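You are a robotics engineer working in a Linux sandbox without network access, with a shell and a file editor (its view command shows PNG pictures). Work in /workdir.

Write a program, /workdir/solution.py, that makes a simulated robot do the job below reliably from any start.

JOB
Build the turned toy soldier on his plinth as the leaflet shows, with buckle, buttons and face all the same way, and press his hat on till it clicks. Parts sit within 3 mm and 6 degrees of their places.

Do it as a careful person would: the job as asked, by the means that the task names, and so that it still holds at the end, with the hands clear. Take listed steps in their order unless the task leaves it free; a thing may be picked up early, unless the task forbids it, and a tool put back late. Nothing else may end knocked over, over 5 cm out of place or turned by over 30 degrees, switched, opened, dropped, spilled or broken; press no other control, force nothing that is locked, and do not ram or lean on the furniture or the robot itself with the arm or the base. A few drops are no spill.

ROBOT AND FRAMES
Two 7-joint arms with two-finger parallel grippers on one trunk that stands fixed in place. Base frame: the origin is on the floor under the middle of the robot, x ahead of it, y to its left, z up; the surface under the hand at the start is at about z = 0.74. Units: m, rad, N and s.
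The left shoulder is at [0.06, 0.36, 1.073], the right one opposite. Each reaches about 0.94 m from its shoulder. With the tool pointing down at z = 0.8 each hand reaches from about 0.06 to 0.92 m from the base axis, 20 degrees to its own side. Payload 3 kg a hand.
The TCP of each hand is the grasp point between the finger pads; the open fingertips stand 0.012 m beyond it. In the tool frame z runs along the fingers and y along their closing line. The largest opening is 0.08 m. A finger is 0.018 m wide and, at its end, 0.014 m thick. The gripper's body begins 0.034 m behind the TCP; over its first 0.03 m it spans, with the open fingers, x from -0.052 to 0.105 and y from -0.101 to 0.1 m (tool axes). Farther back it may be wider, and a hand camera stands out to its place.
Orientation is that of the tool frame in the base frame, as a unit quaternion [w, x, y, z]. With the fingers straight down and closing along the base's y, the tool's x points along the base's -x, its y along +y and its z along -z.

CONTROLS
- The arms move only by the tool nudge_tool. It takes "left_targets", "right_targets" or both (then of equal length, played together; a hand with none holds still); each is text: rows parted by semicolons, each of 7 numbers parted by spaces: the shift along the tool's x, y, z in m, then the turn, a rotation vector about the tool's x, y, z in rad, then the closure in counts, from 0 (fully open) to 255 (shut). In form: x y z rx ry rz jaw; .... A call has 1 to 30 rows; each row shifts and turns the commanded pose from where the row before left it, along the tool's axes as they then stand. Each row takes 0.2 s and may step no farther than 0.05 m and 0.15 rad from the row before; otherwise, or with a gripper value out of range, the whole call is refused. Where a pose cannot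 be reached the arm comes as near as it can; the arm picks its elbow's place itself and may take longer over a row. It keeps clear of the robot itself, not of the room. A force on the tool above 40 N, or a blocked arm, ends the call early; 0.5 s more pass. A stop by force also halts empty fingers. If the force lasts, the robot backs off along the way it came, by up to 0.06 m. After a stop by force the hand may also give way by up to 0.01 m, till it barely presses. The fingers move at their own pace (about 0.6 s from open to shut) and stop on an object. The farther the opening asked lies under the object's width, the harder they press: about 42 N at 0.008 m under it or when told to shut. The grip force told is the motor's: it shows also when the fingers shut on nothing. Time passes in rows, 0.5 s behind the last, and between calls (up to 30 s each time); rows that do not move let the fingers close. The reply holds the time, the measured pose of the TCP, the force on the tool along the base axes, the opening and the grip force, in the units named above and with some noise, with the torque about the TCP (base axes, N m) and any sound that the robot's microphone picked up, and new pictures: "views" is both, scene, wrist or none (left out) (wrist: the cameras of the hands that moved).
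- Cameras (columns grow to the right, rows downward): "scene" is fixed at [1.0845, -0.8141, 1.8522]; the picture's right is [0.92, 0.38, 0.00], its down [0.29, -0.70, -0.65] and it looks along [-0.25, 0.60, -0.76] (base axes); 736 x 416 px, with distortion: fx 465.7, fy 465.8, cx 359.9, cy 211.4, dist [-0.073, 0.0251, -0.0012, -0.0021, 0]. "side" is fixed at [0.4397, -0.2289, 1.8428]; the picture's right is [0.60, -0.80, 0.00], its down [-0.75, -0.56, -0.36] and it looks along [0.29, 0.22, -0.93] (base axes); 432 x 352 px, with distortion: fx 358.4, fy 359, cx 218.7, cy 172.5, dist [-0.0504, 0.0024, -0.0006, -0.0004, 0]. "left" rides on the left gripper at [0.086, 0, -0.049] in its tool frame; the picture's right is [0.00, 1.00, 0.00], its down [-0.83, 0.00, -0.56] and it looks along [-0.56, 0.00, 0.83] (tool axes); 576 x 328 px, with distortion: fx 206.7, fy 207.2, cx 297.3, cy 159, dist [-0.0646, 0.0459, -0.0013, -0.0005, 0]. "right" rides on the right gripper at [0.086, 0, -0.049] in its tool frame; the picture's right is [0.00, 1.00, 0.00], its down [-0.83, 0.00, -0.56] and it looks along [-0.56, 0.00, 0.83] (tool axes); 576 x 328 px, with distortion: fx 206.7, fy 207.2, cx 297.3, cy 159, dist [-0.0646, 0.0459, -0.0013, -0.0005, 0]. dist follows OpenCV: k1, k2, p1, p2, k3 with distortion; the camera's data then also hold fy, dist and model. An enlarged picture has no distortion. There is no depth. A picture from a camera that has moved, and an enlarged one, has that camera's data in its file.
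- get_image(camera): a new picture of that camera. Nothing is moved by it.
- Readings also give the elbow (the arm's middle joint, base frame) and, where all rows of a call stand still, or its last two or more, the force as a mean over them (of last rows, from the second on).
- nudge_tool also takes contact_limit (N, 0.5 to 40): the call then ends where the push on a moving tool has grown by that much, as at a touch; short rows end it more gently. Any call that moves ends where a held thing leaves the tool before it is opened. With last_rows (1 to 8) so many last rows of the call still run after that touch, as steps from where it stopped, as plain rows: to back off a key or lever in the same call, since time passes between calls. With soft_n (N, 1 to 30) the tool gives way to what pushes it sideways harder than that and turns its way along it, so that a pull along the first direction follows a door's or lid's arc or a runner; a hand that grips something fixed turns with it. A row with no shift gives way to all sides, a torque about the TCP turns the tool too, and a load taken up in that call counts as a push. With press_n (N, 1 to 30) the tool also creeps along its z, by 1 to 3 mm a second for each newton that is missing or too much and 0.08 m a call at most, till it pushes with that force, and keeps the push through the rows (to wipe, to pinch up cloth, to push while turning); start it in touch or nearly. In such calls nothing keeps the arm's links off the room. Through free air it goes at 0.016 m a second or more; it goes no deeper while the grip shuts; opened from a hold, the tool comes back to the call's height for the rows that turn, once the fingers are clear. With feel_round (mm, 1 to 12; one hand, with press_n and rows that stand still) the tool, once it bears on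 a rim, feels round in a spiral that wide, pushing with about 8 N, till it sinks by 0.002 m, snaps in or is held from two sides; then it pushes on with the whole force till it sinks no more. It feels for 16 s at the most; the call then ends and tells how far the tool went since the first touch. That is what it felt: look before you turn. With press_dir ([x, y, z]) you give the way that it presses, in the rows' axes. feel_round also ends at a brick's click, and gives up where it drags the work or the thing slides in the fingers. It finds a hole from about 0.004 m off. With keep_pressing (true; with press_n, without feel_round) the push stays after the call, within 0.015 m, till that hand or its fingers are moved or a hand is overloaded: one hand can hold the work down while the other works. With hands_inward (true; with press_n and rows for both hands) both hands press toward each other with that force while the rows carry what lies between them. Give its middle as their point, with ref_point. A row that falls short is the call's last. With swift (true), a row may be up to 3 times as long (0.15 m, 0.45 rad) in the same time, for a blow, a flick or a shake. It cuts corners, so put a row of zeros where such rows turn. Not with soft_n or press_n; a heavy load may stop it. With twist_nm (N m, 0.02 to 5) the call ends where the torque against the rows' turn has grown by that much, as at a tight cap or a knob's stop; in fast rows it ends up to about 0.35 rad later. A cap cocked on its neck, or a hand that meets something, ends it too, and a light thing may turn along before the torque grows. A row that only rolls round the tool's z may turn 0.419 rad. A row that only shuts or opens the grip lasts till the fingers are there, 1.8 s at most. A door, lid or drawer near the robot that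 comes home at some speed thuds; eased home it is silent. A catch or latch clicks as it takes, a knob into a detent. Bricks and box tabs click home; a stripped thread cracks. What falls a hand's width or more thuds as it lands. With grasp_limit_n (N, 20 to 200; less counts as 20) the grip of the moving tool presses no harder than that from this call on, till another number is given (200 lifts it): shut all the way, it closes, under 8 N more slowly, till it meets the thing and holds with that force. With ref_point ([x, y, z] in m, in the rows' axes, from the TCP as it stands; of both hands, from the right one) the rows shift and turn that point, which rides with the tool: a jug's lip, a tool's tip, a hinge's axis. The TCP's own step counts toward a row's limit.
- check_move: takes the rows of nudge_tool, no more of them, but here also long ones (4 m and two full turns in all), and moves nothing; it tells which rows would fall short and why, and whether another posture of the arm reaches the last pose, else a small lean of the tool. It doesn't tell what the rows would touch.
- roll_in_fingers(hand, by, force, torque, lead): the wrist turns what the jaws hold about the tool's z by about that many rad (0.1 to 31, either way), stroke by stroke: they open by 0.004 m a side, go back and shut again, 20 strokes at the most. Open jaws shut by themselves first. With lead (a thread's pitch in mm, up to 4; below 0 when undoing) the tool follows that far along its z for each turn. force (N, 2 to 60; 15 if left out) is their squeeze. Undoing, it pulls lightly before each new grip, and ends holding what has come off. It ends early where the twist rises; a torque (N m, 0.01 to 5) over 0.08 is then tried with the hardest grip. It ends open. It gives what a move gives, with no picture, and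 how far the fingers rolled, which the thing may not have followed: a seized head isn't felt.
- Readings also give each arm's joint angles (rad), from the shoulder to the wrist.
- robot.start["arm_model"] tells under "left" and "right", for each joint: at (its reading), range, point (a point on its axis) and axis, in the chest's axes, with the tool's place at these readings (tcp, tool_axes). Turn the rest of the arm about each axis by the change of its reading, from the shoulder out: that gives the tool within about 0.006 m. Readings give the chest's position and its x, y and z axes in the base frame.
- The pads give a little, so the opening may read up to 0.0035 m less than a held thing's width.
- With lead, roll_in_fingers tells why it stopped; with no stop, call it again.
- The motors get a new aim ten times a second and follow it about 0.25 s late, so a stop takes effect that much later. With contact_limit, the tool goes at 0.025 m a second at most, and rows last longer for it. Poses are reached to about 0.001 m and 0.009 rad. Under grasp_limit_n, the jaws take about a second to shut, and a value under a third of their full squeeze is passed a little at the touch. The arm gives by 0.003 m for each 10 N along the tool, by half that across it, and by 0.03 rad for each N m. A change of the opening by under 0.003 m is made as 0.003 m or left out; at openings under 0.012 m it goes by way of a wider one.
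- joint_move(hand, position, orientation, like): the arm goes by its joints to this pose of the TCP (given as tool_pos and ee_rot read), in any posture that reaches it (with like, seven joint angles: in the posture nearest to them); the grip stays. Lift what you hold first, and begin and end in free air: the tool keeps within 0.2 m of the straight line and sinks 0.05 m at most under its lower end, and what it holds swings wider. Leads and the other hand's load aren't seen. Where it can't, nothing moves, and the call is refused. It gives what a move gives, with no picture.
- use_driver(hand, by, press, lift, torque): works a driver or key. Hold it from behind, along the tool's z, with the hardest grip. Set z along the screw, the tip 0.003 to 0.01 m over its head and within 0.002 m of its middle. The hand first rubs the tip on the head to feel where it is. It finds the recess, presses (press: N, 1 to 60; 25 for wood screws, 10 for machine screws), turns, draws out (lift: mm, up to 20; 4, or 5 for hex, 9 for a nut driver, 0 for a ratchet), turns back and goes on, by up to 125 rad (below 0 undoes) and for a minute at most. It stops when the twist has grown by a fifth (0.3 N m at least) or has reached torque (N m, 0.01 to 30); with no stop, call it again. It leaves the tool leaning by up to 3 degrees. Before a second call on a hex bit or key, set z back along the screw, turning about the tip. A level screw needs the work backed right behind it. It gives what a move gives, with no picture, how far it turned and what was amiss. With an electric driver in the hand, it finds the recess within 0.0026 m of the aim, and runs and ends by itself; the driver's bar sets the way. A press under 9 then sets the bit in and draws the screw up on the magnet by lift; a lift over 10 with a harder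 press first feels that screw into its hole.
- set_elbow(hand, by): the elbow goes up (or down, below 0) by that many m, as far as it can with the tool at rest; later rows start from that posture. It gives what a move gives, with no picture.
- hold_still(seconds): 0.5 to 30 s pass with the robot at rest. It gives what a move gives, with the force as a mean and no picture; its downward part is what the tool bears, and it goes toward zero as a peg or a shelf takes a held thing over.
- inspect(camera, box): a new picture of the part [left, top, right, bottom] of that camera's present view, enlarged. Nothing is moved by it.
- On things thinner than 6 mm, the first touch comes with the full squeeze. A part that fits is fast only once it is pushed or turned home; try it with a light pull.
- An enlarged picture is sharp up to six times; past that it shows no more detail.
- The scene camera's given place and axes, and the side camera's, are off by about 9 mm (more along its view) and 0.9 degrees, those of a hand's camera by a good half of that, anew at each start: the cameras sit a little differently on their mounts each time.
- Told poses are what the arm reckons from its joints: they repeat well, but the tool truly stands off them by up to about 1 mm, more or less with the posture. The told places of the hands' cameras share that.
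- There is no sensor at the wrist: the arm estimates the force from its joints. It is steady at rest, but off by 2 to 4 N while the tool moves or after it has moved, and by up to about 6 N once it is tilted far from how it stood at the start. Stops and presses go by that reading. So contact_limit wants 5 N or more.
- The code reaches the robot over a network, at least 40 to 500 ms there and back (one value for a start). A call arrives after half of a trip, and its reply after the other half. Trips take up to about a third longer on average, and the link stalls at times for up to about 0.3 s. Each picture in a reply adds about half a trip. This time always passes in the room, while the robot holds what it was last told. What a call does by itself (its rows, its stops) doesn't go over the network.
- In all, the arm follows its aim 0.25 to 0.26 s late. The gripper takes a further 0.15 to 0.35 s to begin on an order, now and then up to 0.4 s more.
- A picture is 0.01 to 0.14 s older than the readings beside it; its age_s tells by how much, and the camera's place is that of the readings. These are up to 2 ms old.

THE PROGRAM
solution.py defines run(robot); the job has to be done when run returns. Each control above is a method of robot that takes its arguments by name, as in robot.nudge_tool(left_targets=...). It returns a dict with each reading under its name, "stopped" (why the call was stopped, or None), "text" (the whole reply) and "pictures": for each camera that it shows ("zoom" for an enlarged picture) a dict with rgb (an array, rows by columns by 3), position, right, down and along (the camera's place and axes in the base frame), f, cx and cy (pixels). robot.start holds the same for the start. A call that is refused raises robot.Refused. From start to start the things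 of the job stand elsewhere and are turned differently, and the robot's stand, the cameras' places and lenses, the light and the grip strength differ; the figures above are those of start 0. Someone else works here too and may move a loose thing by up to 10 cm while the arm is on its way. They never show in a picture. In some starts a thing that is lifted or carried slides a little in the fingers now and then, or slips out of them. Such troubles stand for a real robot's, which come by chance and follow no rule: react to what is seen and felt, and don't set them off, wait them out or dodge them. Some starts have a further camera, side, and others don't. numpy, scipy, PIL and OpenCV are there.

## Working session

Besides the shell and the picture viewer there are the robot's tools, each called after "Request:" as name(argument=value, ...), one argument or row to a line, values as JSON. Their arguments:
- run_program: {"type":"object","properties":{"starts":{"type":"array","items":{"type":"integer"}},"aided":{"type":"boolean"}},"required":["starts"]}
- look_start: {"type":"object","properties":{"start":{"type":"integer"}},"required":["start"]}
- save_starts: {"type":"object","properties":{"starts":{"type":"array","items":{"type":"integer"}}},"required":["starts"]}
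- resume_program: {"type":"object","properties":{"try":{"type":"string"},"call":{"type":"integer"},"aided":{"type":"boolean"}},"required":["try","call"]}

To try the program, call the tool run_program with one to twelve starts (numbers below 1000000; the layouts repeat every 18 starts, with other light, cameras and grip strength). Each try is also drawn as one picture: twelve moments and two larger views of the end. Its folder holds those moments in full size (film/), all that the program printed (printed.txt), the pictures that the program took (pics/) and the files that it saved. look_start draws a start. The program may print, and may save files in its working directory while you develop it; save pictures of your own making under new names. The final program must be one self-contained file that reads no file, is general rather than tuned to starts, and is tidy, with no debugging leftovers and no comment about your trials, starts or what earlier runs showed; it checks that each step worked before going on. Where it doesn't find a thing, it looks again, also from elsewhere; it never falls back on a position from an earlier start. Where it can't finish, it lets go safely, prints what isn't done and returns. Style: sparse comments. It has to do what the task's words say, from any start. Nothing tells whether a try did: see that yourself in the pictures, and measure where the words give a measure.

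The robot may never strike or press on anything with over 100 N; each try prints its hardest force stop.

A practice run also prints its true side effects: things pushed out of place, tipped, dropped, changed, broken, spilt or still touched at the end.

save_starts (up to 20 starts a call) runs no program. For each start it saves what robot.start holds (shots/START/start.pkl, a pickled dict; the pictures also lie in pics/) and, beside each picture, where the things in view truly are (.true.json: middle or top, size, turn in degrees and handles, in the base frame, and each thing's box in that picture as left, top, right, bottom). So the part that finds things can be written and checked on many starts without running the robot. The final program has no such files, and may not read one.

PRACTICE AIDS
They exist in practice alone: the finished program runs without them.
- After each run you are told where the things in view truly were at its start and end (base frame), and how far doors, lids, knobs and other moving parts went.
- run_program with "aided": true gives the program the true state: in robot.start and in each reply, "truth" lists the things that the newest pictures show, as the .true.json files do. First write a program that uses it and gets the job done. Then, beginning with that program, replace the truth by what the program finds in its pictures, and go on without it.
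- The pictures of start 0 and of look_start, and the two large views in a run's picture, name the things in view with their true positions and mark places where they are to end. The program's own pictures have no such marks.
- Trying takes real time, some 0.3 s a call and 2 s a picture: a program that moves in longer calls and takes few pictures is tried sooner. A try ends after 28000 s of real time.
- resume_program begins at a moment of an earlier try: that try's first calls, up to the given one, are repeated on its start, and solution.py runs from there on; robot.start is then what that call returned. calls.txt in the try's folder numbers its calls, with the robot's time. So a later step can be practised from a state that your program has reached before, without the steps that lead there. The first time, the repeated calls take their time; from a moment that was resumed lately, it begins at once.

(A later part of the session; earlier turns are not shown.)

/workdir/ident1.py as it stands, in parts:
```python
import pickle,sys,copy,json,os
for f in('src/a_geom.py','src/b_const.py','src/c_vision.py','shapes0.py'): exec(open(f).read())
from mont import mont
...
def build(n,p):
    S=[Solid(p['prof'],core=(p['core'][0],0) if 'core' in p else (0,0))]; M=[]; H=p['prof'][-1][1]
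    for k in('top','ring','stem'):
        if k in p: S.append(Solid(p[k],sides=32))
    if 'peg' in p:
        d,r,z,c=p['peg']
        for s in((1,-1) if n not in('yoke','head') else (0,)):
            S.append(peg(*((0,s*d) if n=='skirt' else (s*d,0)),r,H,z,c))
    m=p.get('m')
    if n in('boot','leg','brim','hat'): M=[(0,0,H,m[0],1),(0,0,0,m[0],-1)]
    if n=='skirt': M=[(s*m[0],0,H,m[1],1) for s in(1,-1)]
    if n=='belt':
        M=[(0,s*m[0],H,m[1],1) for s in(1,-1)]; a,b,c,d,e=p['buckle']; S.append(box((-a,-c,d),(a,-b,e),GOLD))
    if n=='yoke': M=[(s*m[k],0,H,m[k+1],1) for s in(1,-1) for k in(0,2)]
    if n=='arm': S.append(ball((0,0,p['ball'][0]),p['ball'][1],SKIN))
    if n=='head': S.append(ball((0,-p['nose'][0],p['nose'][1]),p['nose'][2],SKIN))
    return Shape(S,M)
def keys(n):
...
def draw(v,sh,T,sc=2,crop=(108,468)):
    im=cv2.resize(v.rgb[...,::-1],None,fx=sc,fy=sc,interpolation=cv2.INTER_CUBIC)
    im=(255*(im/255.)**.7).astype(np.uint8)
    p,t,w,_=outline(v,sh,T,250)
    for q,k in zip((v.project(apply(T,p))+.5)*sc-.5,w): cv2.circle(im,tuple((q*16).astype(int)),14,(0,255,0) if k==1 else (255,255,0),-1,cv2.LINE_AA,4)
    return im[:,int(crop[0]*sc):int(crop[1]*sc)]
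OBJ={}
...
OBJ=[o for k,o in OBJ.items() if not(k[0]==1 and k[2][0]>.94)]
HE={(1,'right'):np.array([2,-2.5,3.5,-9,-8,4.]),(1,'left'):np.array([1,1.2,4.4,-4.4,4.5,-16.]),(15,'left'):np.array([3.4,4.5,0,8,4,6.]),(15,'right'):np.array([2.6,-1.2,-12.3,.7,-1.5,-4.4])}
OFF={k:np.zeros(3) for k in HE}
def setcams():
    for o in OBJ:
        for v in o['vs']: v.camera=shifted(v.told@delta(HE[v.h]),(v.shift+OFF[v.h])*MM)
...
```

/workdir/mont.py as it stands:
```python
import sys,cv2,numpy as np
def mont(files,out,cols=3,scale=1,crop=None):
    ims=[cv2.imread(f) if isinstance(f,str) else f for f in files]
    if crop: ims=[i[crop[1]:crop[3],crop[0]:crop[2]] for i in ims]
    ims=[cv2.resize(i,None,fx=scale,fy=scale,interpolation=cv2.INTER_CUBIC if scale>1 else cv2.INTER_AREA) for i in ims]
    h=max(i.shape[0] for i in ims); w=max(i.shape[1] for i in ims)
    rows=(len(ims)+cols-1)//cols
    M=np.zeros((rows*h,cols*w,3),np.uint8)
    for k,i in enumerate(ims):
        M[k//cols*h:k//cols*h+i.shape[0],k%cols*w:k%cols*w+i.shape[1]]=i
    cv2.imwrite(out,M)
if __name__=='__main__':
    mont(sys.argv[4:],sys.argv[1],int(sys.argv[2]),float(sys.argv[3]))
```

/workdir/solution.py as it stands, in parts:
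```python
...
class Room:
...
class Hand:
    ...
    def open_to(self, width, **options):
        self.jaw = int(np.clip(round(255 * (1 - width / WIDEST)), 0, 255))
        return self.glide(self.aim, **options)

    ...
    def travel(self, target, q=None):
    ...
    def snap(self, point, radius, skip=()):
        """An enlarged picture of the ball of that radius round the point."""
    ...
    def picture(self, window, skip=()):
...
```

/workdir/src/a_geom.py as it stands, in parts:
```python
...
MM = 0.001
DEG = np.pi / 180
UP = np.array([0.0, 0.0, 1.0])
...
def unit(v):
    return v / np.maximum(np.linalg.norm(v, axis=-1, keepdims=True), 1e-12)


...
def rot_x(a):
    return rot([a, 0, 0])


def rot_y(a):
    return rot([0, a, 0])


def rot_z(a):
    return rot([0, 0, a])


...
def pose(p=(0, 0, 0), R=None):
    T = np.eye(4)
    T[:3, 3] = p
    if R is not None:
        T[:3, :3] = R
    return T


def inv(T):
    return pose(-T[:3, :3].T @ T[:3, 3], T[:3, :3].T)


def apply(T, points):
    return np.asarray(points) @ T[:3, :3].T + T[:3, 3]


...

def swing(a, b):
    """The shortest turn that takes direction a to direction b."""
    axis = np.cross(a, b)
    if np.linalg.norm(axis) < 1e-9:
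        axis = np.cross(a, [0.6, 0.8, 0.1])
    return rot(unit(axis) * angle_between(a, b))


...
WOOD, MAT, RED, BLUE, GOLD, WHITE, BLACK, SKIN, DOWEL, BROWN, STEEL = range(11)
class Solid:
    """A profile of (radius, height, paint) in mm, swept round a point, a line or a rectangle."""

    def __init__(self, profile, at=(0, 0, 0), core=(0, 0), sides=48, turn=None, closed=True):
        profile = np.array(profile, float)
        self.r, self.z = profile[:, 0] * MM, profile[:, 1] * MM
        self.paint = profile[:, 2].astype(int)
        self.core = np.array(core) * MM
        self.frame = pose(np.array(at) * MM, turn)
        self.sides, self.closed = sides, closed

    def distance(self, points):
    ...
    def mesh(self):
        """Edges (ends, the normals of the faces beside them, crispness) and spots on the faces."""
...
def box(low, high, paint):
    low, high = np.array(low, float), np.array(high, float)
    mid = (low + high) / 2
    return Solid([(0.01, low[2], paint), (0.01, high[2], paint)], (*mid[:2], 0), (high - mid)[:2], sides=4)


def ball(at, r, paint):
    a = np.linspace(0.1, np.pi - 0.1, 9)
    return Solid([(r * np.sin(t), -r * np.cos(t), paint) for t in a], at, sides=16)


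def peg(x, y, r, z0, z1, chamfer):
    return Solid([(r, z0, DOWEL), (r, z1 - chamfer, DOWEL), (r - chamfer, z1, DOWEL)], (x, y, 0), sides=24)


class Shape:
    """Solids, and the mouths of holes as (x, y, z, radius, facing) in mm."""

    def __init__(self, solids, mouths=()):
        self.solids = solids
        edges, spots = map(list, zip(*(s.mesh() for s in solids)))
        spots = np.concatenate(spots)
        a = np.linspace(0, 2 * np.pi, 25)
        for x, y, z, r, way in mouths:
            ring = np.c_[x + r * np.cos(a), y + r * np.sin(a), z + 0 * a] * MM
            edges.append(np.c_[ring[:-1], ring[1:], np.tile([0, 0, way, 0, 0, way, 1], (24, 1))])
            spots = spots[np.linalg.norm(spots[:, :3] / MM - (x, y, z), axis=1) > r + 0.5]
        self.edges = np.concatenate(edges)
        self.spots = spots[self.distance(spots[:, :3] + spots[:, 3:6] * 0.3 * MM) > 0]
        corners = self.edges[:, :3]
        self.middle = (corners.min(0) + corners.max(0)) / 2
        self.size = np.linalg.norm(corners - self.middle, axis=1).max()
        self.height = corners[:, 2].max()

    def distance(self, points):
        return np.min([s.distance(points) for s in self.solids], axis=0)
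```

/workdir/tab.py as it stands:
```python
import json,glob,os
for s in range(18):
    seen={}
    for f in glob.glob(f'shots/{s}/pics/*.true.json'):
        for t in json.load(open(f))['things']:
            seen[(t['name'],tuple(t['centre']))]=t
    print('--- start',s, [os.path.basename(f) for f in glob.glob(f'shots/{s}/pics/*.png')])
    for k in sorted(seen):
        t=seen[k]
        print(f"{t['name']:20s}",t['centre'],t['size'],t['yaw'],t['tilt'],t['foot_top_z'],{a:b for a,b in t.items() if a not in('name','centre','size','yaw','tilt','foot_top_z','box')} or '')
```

```bash
cd /workdir; python - <<'E'
s=open('src/a_geom.py').read()
i=s.index('def ball(')
s=s[:i]+'''def ball(at, r, paint):
    a = np.linspace(0.1, np.pi - 0.1, 9)
    return Solid([(r * np.sin(t), -r * np.cos(t), paint) for t in a], at, sides=16)


def peg(x, y, r, z0, z1, chamfer=1.0):
    return Solid([(r, z0, DOWEL), (r, z1 - chamfer, DOWEL), (r - chamfer, z1, DOWEL)], (x, y, 0), sides=24)


def turned(paint, *profile, **options):
    """A solid from (radius, height) pairs; a third entry changes the paint from there on."""
    rows = []
    for r, z, *new in profile:
        paint = new[0] if new else paint
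        rows.append((r, z, paint))
    return Solid(rows, **options)


def hole(x, y, z, r):
    return [((x, y, z), (0, 0, 1), r, None), ((x, y, 0), (0, 0, -1), r, None)]


def daub(x, y, z, r, paint):
    return (x, y, z), unit(np.array([x, y, 0.0])), r, paint


class Shape:
    """Solids, and round marks on them as (middle, normal, radius, paint), in mm."""

    def __init__(self, solids, marks=()):
        self.solids = solids
        edges, spots = map(list, zip(*(s.mesh() for s in solids)))
        spots = np.concatenate(spots)
        spots = spots[self.distance(spots[:, :3] + spots[:, 3:6] * 0.3 * MM) > 0]
        a = np.linspace(0, 2 * np.pi, 25)
        for middle, normal, r, paint in marks:
            ring = (middle + r * np.c_[np.cos(a), np.sin(a), 0 * a] @ swing(UP, np.array(normal)).T) * MM
            edges.append(np.c_[ring[:-1], ring[1:], np.tile([*normal, *normal, 1], (24, 1))])
            spots = spots[np.linalg.norm(spots[:, :3] / MM - middle, axis=1) > r + 0.5]
            if paint is not None:
                spots = np.r_[spots, [np.r_[np.array(middle) * MM, normal, np.pi * (r * MM) ** 2, paint]]]
        self.edges, self.spots = np.concatenate(edges), spots
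        corners = self.edges[:, :3]
        self.middle = (corners.min(0) + corners.max(0)) / 2
        self.size = np.linalg.norm(corners - self.middle, axis=1).max()
        self.height = corners[:, 2].max()

    def distance(self, points):
        return np.min([s.distance(points) for s in self.solids], axis=0)
'''
s=s.replace("def swing(a, b):\n    \"\"\"The shortest turn that takes direction a to direction b.\"\"\"\n    axis = np.cross(a, b)","def swing(a, b):\n    \"\"\"The shortest turn that takes direction a to direction b.\"\"\"\n    axis = np.cross(a, b)")
s=s.replace(", turn=None, closed=True):",", turn=None):").replace("        self.sides, self.closed = sides, closed\n","        self.sides = sides\n")
open('src/a_geom.py','w').write(s)
E
cat > src/b_const.py <<'E'
# ---------------------------------------------------------------- the toy and its surroundings

# A part's frame has its origin in the middle of its underside; the soldier faces along -y.
SIDES = (1, -1)
SHAPES = {
    "plinth": Shape([turned(BROWN, (54.8, 0), (54.9, 8.3), (52.6, 10.2), (50.5, 15.3), (45.7, 21.3))]
                    + [peg(13.5 * s, 0, 4, 21.3, 93.8) for s in SIDES]),
    "boot": Shape([turned(BLACK, (11.3, 0), (12.1, 0.6), (12.1, 6.1), (10.4, 10.4), (11, 21.7, GOLD), (12.2, 22),
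                          (12.2, 25.5), (11.5, 26.1, BLACK), (11.49, 26.11))], hole(0, 0, 26.1, 5.4)),
    "leg": Shape([turned(WHITE, (9.75, 0), (10.4, 0.6), (11.25, 10.3), (11.45, 20.7), (10.45, 33.4), (9.8, 34))],
                 hole(0, 0, 34, 5.4)),
    "skirt": Shape([turned(GOLD, (27.9, 0), (27.95, 2.6, RED), (28, 7.8), (24.05, 17.7))]
                   + [peg(0, 12 * s, 3, 17.7, 38.7) for s in SIDES], hole(13.5, 0, 17.7, 4.4) + hole(-13.5, 0, 17.7, 4.4)),
    "belt": Shape([turned(BLACK, (23.5, 0), (24.35, 0.7), (24.45, 8.2), (23.65, 9)), box((-7, -25.7, 0.7), (7, -23.4, 8.3), GOLD)],
                  hole(0, 12, 9, 3.4) + hole(0, -12, 9, 3.4)),
    "chest": Shape([turned(RED, (23.4, 0), (24.5, 7.9), (25.7, 20), (26.1, 31.7), (25.6, 37.3), (22.7, 41.6))]
                   + [peg(12 * s, 0, 3, 41.6, 50.2) for s in SIDES]
                   + [ball((10 * s, -y, z), 2.6, GOLD) for s in SIDES for y, z in ((23.3, 9), (24.2, 19), (24.7, 29))]
                   + [box((-9, -y - 2, z - 1.1), (9, -y + 1, z + 1.1), WHITE) for y, z in ((23.3, 9), (24.2, 19), (24.7, 29))]),
    "yoke": Shape([turned(BLUE, (13.9, 0), (14, 9), core=(34.7, 0)), peg(0, 0, 4, 9, 23, 1.2)],
                  [mark for s in SIDES for mark in hole(12 * s, 0, 9, 3.35) + hole(36.5 * s, 0, 9, 6.8)]),
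    "arm": Shape([turned(WHITE, (6.35, 10.3), (6.35, 15.9, RED), (6.35, 59.7), sides=32),
                  turned(GOLD, (10.45, 59.7), (10.45, 68.1), (7.2, 72.2), sides=32), ball((0, 0, 5.8), 5.85, SKIN)]),
    "head": Shape([turned(GOLD, (16.9, 0), (17, 3.4, SKIN), (19, 6.9), (19.6, 18), (18.85, 33.4)), peg(0, 0, 4, 33.4, 49.4, 1.2),
                   turned(SKIN, (2.8, 18.5), (2.3, 22.3), (1.2, 23.6), at=(0, 0, 20.5), sides=16, turn=rot_x(np.pi / 2))],
                  [mark for s in SIDES for mark in (daub(6.4 * s, -18.5, 24.3, 2.7, WHITE), daub(6.4 * s, -18.6, 24.3, 1.6, BLACK),
                                                    daub(11 * s, -16.4, 18, 3, RED))]),
    "brim": Shape([turned(BLACK, (25.15, 0), (25.9, 0.8), (25.9, 3.9), (24.9, 4.9))], hole(0, 0, 4.9, 5.4)),
    "hat": Shape([turned(GOLD, (19.1, 0), (19.1, 5.6), (18.7, 5.95, BLUE), (21.2, 32.6), (20.4, 33.4))], hole(0, 0, 33.4, 4.2)),
    "plume": Shape([turned(WHITE, (5.5, 14.5), (7.85, 20.6), (7.9, 28), (5.9, 34.3), (3.2, 37.2), (1.8, 38.5), sides=24),
                    turned(GOLD, (5.8, 11.4), (5.8, 14.5), sides=24), turned(DOWEL, (2.1, 0), (3, 0.6), (3, 11.4), sides=16)]),
    "leaflet": Shape([turned(WHITE, (0.01, -2), (0.01, 2), core=(160, 215), sides=4, turn=rot_y(-56 * DEG))]),
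}

TABLE = 0.74
TABLE_FRONT = 0.5
WIDEST = 0.08
ELBOW_STRAIGHTEST = 0.56
DOWN = np.diag([-1.0, 1.0, -1.0])
CAMERA_PITCH = 0.598
MOUNT = pose((0.0859, 0, -0.049), rot_y(-CAMERA_PITCH) @ rot_z(np.pi / 2))
FLAT = ("body board", "head board")
BERTH = {"leaflet": 0.012}

# The straight edges of a finger that its camera sees, from the pad's face, in mm.
FINGER_EDGES = np.array([(8.63, 14.42, 7, 8.77, 14.44, -4.5), (8.72, 9.52, 7.5, 8.92, 9.45, -4.5),
                         (7.77, 13, 10.32, 7.28, 1, 10.44), (-8.43, 7, -6.08, -6.97, 1.3, -6.67),
                         (7.5, 8.08, -6.21, -7, 8.09, -6.23), (9.06, 16.08, -6.96, 10.42, 24.22, -21.09),
                         (10.4, 25.39, -23.44, 10.46, 25.38, -29.94)]) * MM
E
cat > f0.py <<'E'
from ident1 import *
for f in('src/a_geom.py','src/b_const.py'): exec(open(f).read())
a,b,c=pickle.load(open('S1.pkl','rb')); HE.update(a); OFF.update(b)
for o,(T,s) in zip(OBJ,c):
    o['T']=T
    for v,k in zip(o['vs'],s): v.shift=k
setcams()
ims=[]
for o in OBJ:
    if o['n'] in('head','chest'):
        if o['n']=='head' and o['run']==15: o['T']=o['T']@pose(R=rot_z(-3.7*DEG))
        for v in o['vs']:
            e=apply(inv(o['T']),v.camera[:3,3]); 
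            if e[1]>0.02: continue
            ims.append(draw(v,SHAPES[o['n']],o['T'],1.8,(138,438)))
mont(ims,'v/a.png',3,1)
E
sed -i 's/outline(v,sh,T,250)/outline(v,sh,T,450)/' ident1.py; sed -i "s/for f in('src\/a_geom.py','src\/b_const.py','src\/c_vision.py','shapes0.py')/for f in('src\/a_geom.py','src\/b_const.py','src\/c_vision.py','shapes0.py')/" ident1.py
python - <<'E'
s=open('/workdir/ident1.py').read()
s=s.replace("    return Shape(S,M)","    return Shape(S,[((x,y,z),(0,0,w),r,None) for x,y,z,r,w in M])")
open('/workdir/ident1.py','w').write(s)
E
python f0.py
```

```text
(no output)
```

View /workdir/v/a.png

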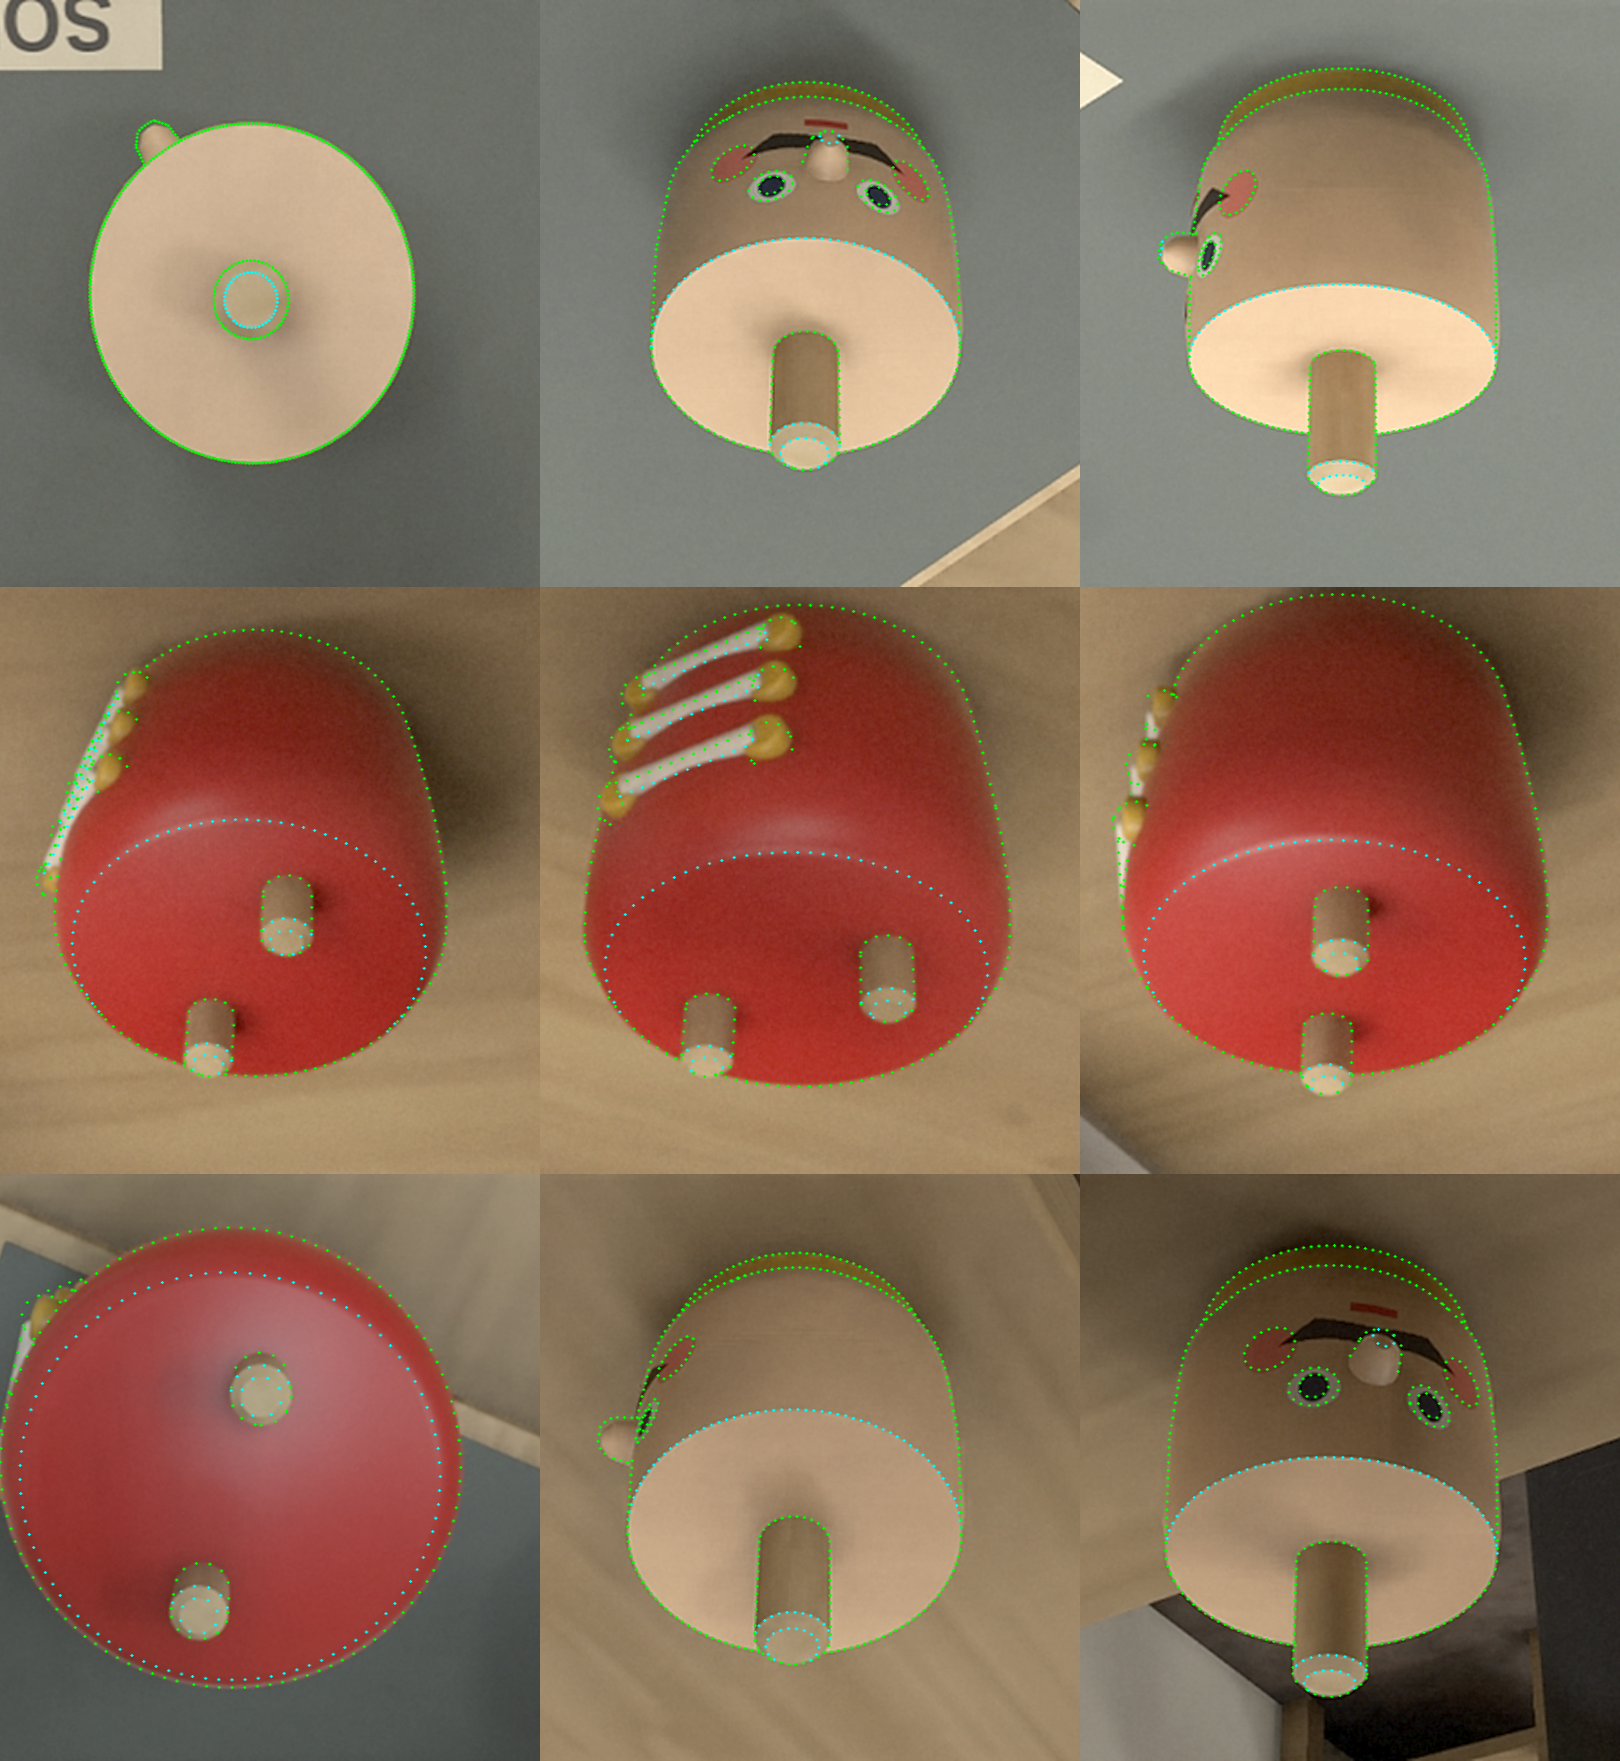

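```bash
cd /workdir; python tab.py | grep -v '^---\|board' | sed -E 's/^(.{20}) \[([^]]*)\].*/\2/' | python -c "
import sys,numpy as np
a=np.array([eval(l) for l in sys.stdin]);print(a.min(0),a.max(0))"
python - <<'E'
s=open('/workdir/src/b_const.py').read()
s=s.replace("ball((10 * s, -y, z), 2.6, GOLD) for s in SIDES for y, z in ((23.3, 9), (24.2, 19), (24.7, 29))","ball((9.6 * s, -y, z), 2.4, GOLD) for s in SIDES for y, z in BRAIDS")
s=s.replace("box((-9, -y - 2, z - 1.1), (9, -y + 1, z + 1.1), WHITE) for y, z in ((23.3, 9), (24.2, 19), (24.7, 29))","box((-8, -y - 2.2, z - 1.1), (8, -y + 1, z + 1.1), WHITE) for y, z in BRAIDS")
s=s.replace("SIDES = (1, -1)\n","SIDES = (1, -1)\nBRAIDS = ((22.8, 8.8), (23.7, 18.6), (24.1, 28.4))\n")
open('/workdir/src/b_const.py','w').write(s)
E
cat > t2.py <<'E'
import pickle
def run(robot):
    room=Room(); room.wall=0.49
    H={h:Hand(robot,h,room) for h in('left','right')}
    log=[]
    def keep(h,v,tag):
        log.append(dict(h=h.name,rgb=v.rgb,f=v.f,c=v.centre,tool=v.tool,told=h.told,w=h.width,tag=tag,q=h.q))
    for name,sg in(('left',1),('right',-1)):
        H[name].travel(pose([0.4,sg*0.33,1.05],DOWN))
    def station(x,y,z,lean):
        R=rot_y(CAMERA_PITCH-lean)@DOWN
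        return pose(np.array([x,y,z])-R@MOUNT[:3,3],R)
    for name,sg in(('left',1),('right',-1)):
        h=H[name]
        h.travel(station(0.55,sg*0.2,1.05,0.05))
        for w in(0.016,0.08):
            h.open_to(w)
            for s in((1,-1) if w>0.04 else(0,)):
                keep(h,h.snap(apply(h.tcp,[0,s*(w/2+0.012),-0.003]),0.026),'finger')
        cx=h.lens['cx']
        for y,cols in((0.11,(0,)),(0.33,(-1,1))):
            h.travel(station(0.58,sg*y,1.13,27*DEG))
            for c in cols:
                for top in(4,108):
                    keep(h,h.picture([cx+95*c-112,top,cx+95*c+112,top+127]),'tile')
            keep(h,h.picture([0,0,576,327]),'wide')
        h.travel(pose([0.4,sg*0.33,1.05],DOWN))
    pickle.dump(log,open('data.pkl','wb'))
E
cat src/*.py t2.py > solution.py; python -c "import solution"
```

```text
[ 0.566 -0.574  0.744] [0.942 0.527 0.787]
```

Request:
run_program(
  starts=[0,10,4],
)

```text
start 0: the program ran to its end; ended at 28 s after 36 calls; force stops 0; side effects: none; picture: runs/011_start0/film.png
truly, at the start (base frame, m): dowelled plinth middle [0.694, 0.064, 0.787], turned 148.0 degrees; boot middle [0.618, 0.276, 0.762], turned -117.0 degrees; trouser leg middle [0.615, 0.342, 0.766], turned 70.0 degrees; boot middle [0.633, 0.473, 0.753], turned 121.0 degrees; trouser leg middle [0.82, 0.458, 0.751], turned 0.0 degrees; coat skirt middle [0.747, 0.203, 0.768], turned -88.0 degrees; belt middle [0.759, 0.39, 0.753], turned -120.0 degrees; buttoned chest middle [0.889, 0.418, 0.77], turned 75.0 degrees; shoulder yoke middle [0.734, 0.46, 0.751], turned -169.0 degrees; arm middle [0.895, -0.366, 0.749], turned 145.0 degrees; arm middle [0.795, -0.172, 0.758], turned -146.0 degrees; painted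 head middle [0.652, -0.212, 0.774], turned 152.0 degrees; hat brim middle [0.657, -0.343, 0.759], turned -93.0 degrees; plume middle [0.82, -0.3, 0.768], turned 102.0 degrees; tall hat middle [0.757, -0.383, 0.766], turned 172.0 degrees; soldier head board middle [0.736, -0.261, 0.758], turned -93.0 degrees
truly, at the end (base frame, m): dowelled plinth middle [0.694, 0.064, 0.787], turned 148.0 degrees; boot middle [0.618, 0.276, 0.762], turned -117.0 degrees; trouser leg middle [0.615, 0.342, 0.766], turned 70.0 degrees; boot middle [0.633, 0.473, 0.753], turned 121.0 degrees; trouser leg middle [0.82, 0.458, 0.751], turned 0.0 degrees; coat skirt middle [0.747, 0.203, 0.768], turned -88.0 degrees; belt middle [0.759, 0.39, 0.753], turned -120.0 degrees; buttoned chest middle [0.889, 0.418, 0.77], turned 75.0 degrees; shoulder yoke middle [0.734, 0.46, 0.751], turned -169.0 degrees; arm middle [0.895, -0.366, 0.749], turned 145.0 degrees; arm middle [0.795, -0.172, 0.758], turned -146.0 degrees; painted head middle [0.652, -0.212, 0.774], turned 152.0 degrees; hat brim middle [0.657, -0.343, 0.759], turned -93.0 degrees; plume middle [0.82, -0.3, 0.768], turned 102.0 degrees; tall hat middle [0.757, -0.383, 0.766], turned 172.0 degrees

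start 10: the program ran to its end; ended at 38 s after 37 calls; force stops 0; side effects: none; picture: runs/011_start10/film.png
truly, at the start (base frame, m): dowelled plinth middle [0.746, -0.128, 0.787], turned -30.0 degrees; boot middle [0.572, 0.048, 0.753], turned 124.0 degrees; trouser leg middle [0.618, 0.226, 0.766], turned 74.0 degrees; boot middle [0.798, 0.322, 0.753], turned -86.0 degrees; trouser leg middle [0.714, 0.303, 0.757], turned -109.0 degrees; coat skirt middle [0.651, 0.095, 0.768], turned 91.0 degrees; belt middle [0.713, 0.222, 0.753], turned -94.0 degrees; buttoned chest middle [0.881, 0.033, 0.772], turned 56.0 degrees; shoulder yoke middle [0.831, 0.177, 0.76], turned 72.0 degrees; arm middle [0.919, -0.393, 0.753], turned -82.0 degrees; arm middle [0.9, -0.5, 0.749], turned 178.0 degrees; painted head middle [0.58, -0.34, 0.765], turned -172.0 degrees; hat brim middle [0.674, -0.513, 0.759], turned -91.0 degrees; plume middle [0.702, -0.417, 0.768], turned -10.0 degrees; tall hat middle [0.747, -0.574, 0.763], turned 161.0 degrees; soldier head board middle [0.751, -0.429, 0.758], turned -91.0 degrees
truly, at the end (base frame, m): dowelled plinth middle [0.746, -0.128, 0.787], turned -30.0 degrees; boot middle [0.572, 0.048, 0.753], turned 124.0 degrees; trouser leg middle [0.618, 0.226, 0.766], turned 74.0 degrees; boot middle [0.798, 0.322, 0.753], turned -86.0 degrees; trouser leg middle [0.714, 0.303, 0.757], turned -109.0 degrees; coat skirt middle [0.651, 0.095, 0.768], turned 91.0 degrees; belt middle [0.713, 0.222, 0.753], turned -94.0 degrees; buttoned chest middle [0.881, 0.033, 0.772], turned 56.0 degrees; shoulder yoke middle [0.831, 0.177, 0.76], turned 72.0 degrees; arm middle [0.919, -0.393, 0.753], turned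 -82.0 degrees; arm middle [0.9, -0.5, 0.749], turned 178.0 degrees; painted head middle [0.58, -0.34, 0.765], turned -172.0 degrees; hat brim middle [0.674, -0.513, 0.759], turned -91.0 degrees; plume middle [0.702, -0.417, 0.768], turned -10.0 degrees; tall hat middle [0.747, -0.574, 0.763], turned 161.0 degrees

start 4: the program ran to its end; ended at 33 s after 37 calls; force stops 0; side effects: none; picture: runs/011_start4/film.png
truly, at the start (base frame, m): dowelled plinth middle [0.728, 0.097, 0.787], turned 162.0 degrees; boot middle [0.698, 0.25, 0.762], turned 119.0 degrees; trouser leg middle [0.617, 0.378, 0.766], turned -5.0 degrees; boot middle [0.651, 0.527, 0.753], turned 110.0 degrees; trouser leg middle [0.622, 0.498, 0.751], turned -177.0 degrees; coat skirt middle [0.584, 0.246, 0.765], turned 151.0 degrees; belt middle [0.736, 0.402, 0.753], turned -4.0 degrees; buttoned chest middle [0.827, 0.229, 0.774], turned -37.0 degrees; shoulder yoke middle [0.818, 0.503, 0.757], turned 116.0 degrees; arm middle [0.874, -0.159, 0.757], turned 171.0 degrees; arm middle [0.854, -0.061, 0.754], turned 156.0 degrees; painted head middle [0.61, -0.365, 0.765], turned 139.0 degrees; hat brim middle [0.665, -0.293, 0.759], turned -90.0 degrees; plume middle [0.723, -0.387, 0.747], turned 117.0 degrees; tall hat middle [0.828, -0.33, 0.766], turned -81.0 degrees; soldier head board middle [0.74, -0.208, 0.758], turned -90.0 degrees
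truly, at the end (base frame, m): dowelled plinth middle [0.728, 0.097, 0.787], turned 162.0 degrees; boot middle [0.698, 0.25, 0.762], turned 119.0 degrees; trouser leg middle [0.617, 0.378, 0.766], turned -5.0 degrees; boot middle [0.651, 0.527, 0.753], turned 110.0 degrees; trouser leg middle [0.622, 0.498, 0.751], turned -177.0 degrees; coat skirt middle [0.584, 0.246, 0.765], turned 151.0 degrees; belt middle [0.736, 0.402, 0.753], turned -4.0 degrees; buttoned chest middle [0.827, 0.229, 0.774], turned -37.0 degrees; shoulder yoke middle [0.818, 0.503, 0.757], turned 116.0 degrees; arm middle [0.874, -0.159, 0.757], turned 171.0 degrees; arm middle [0.854, -0.061, 0.754], turned 156.0 degrees; painted head middle [0.61, -0.365, 0.765], turned 139.0 degrees; hat brim middle [0.665, -0.293, 0.759], turned -90.0 degrees; plume middle [0.723, -0.387, 0.747], turned 117.0 degrees; tall hat middle [0.828, -0.33, 0.766], turned -81.0 degrees
```

```bash
cd /workdir; cat > f0.py <<'E'
import pickle,numpy as np,sys
from mont import mont
L=pickle.load(open(sys.argv[1]+'/data.pkl','rb'))
mont([l['rgb'][::-1,::-1,::-1].copy() for l in L],'v/a.png',4,.8)
E
python f0.py runs/011_start10
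```

```text
(no output)
```

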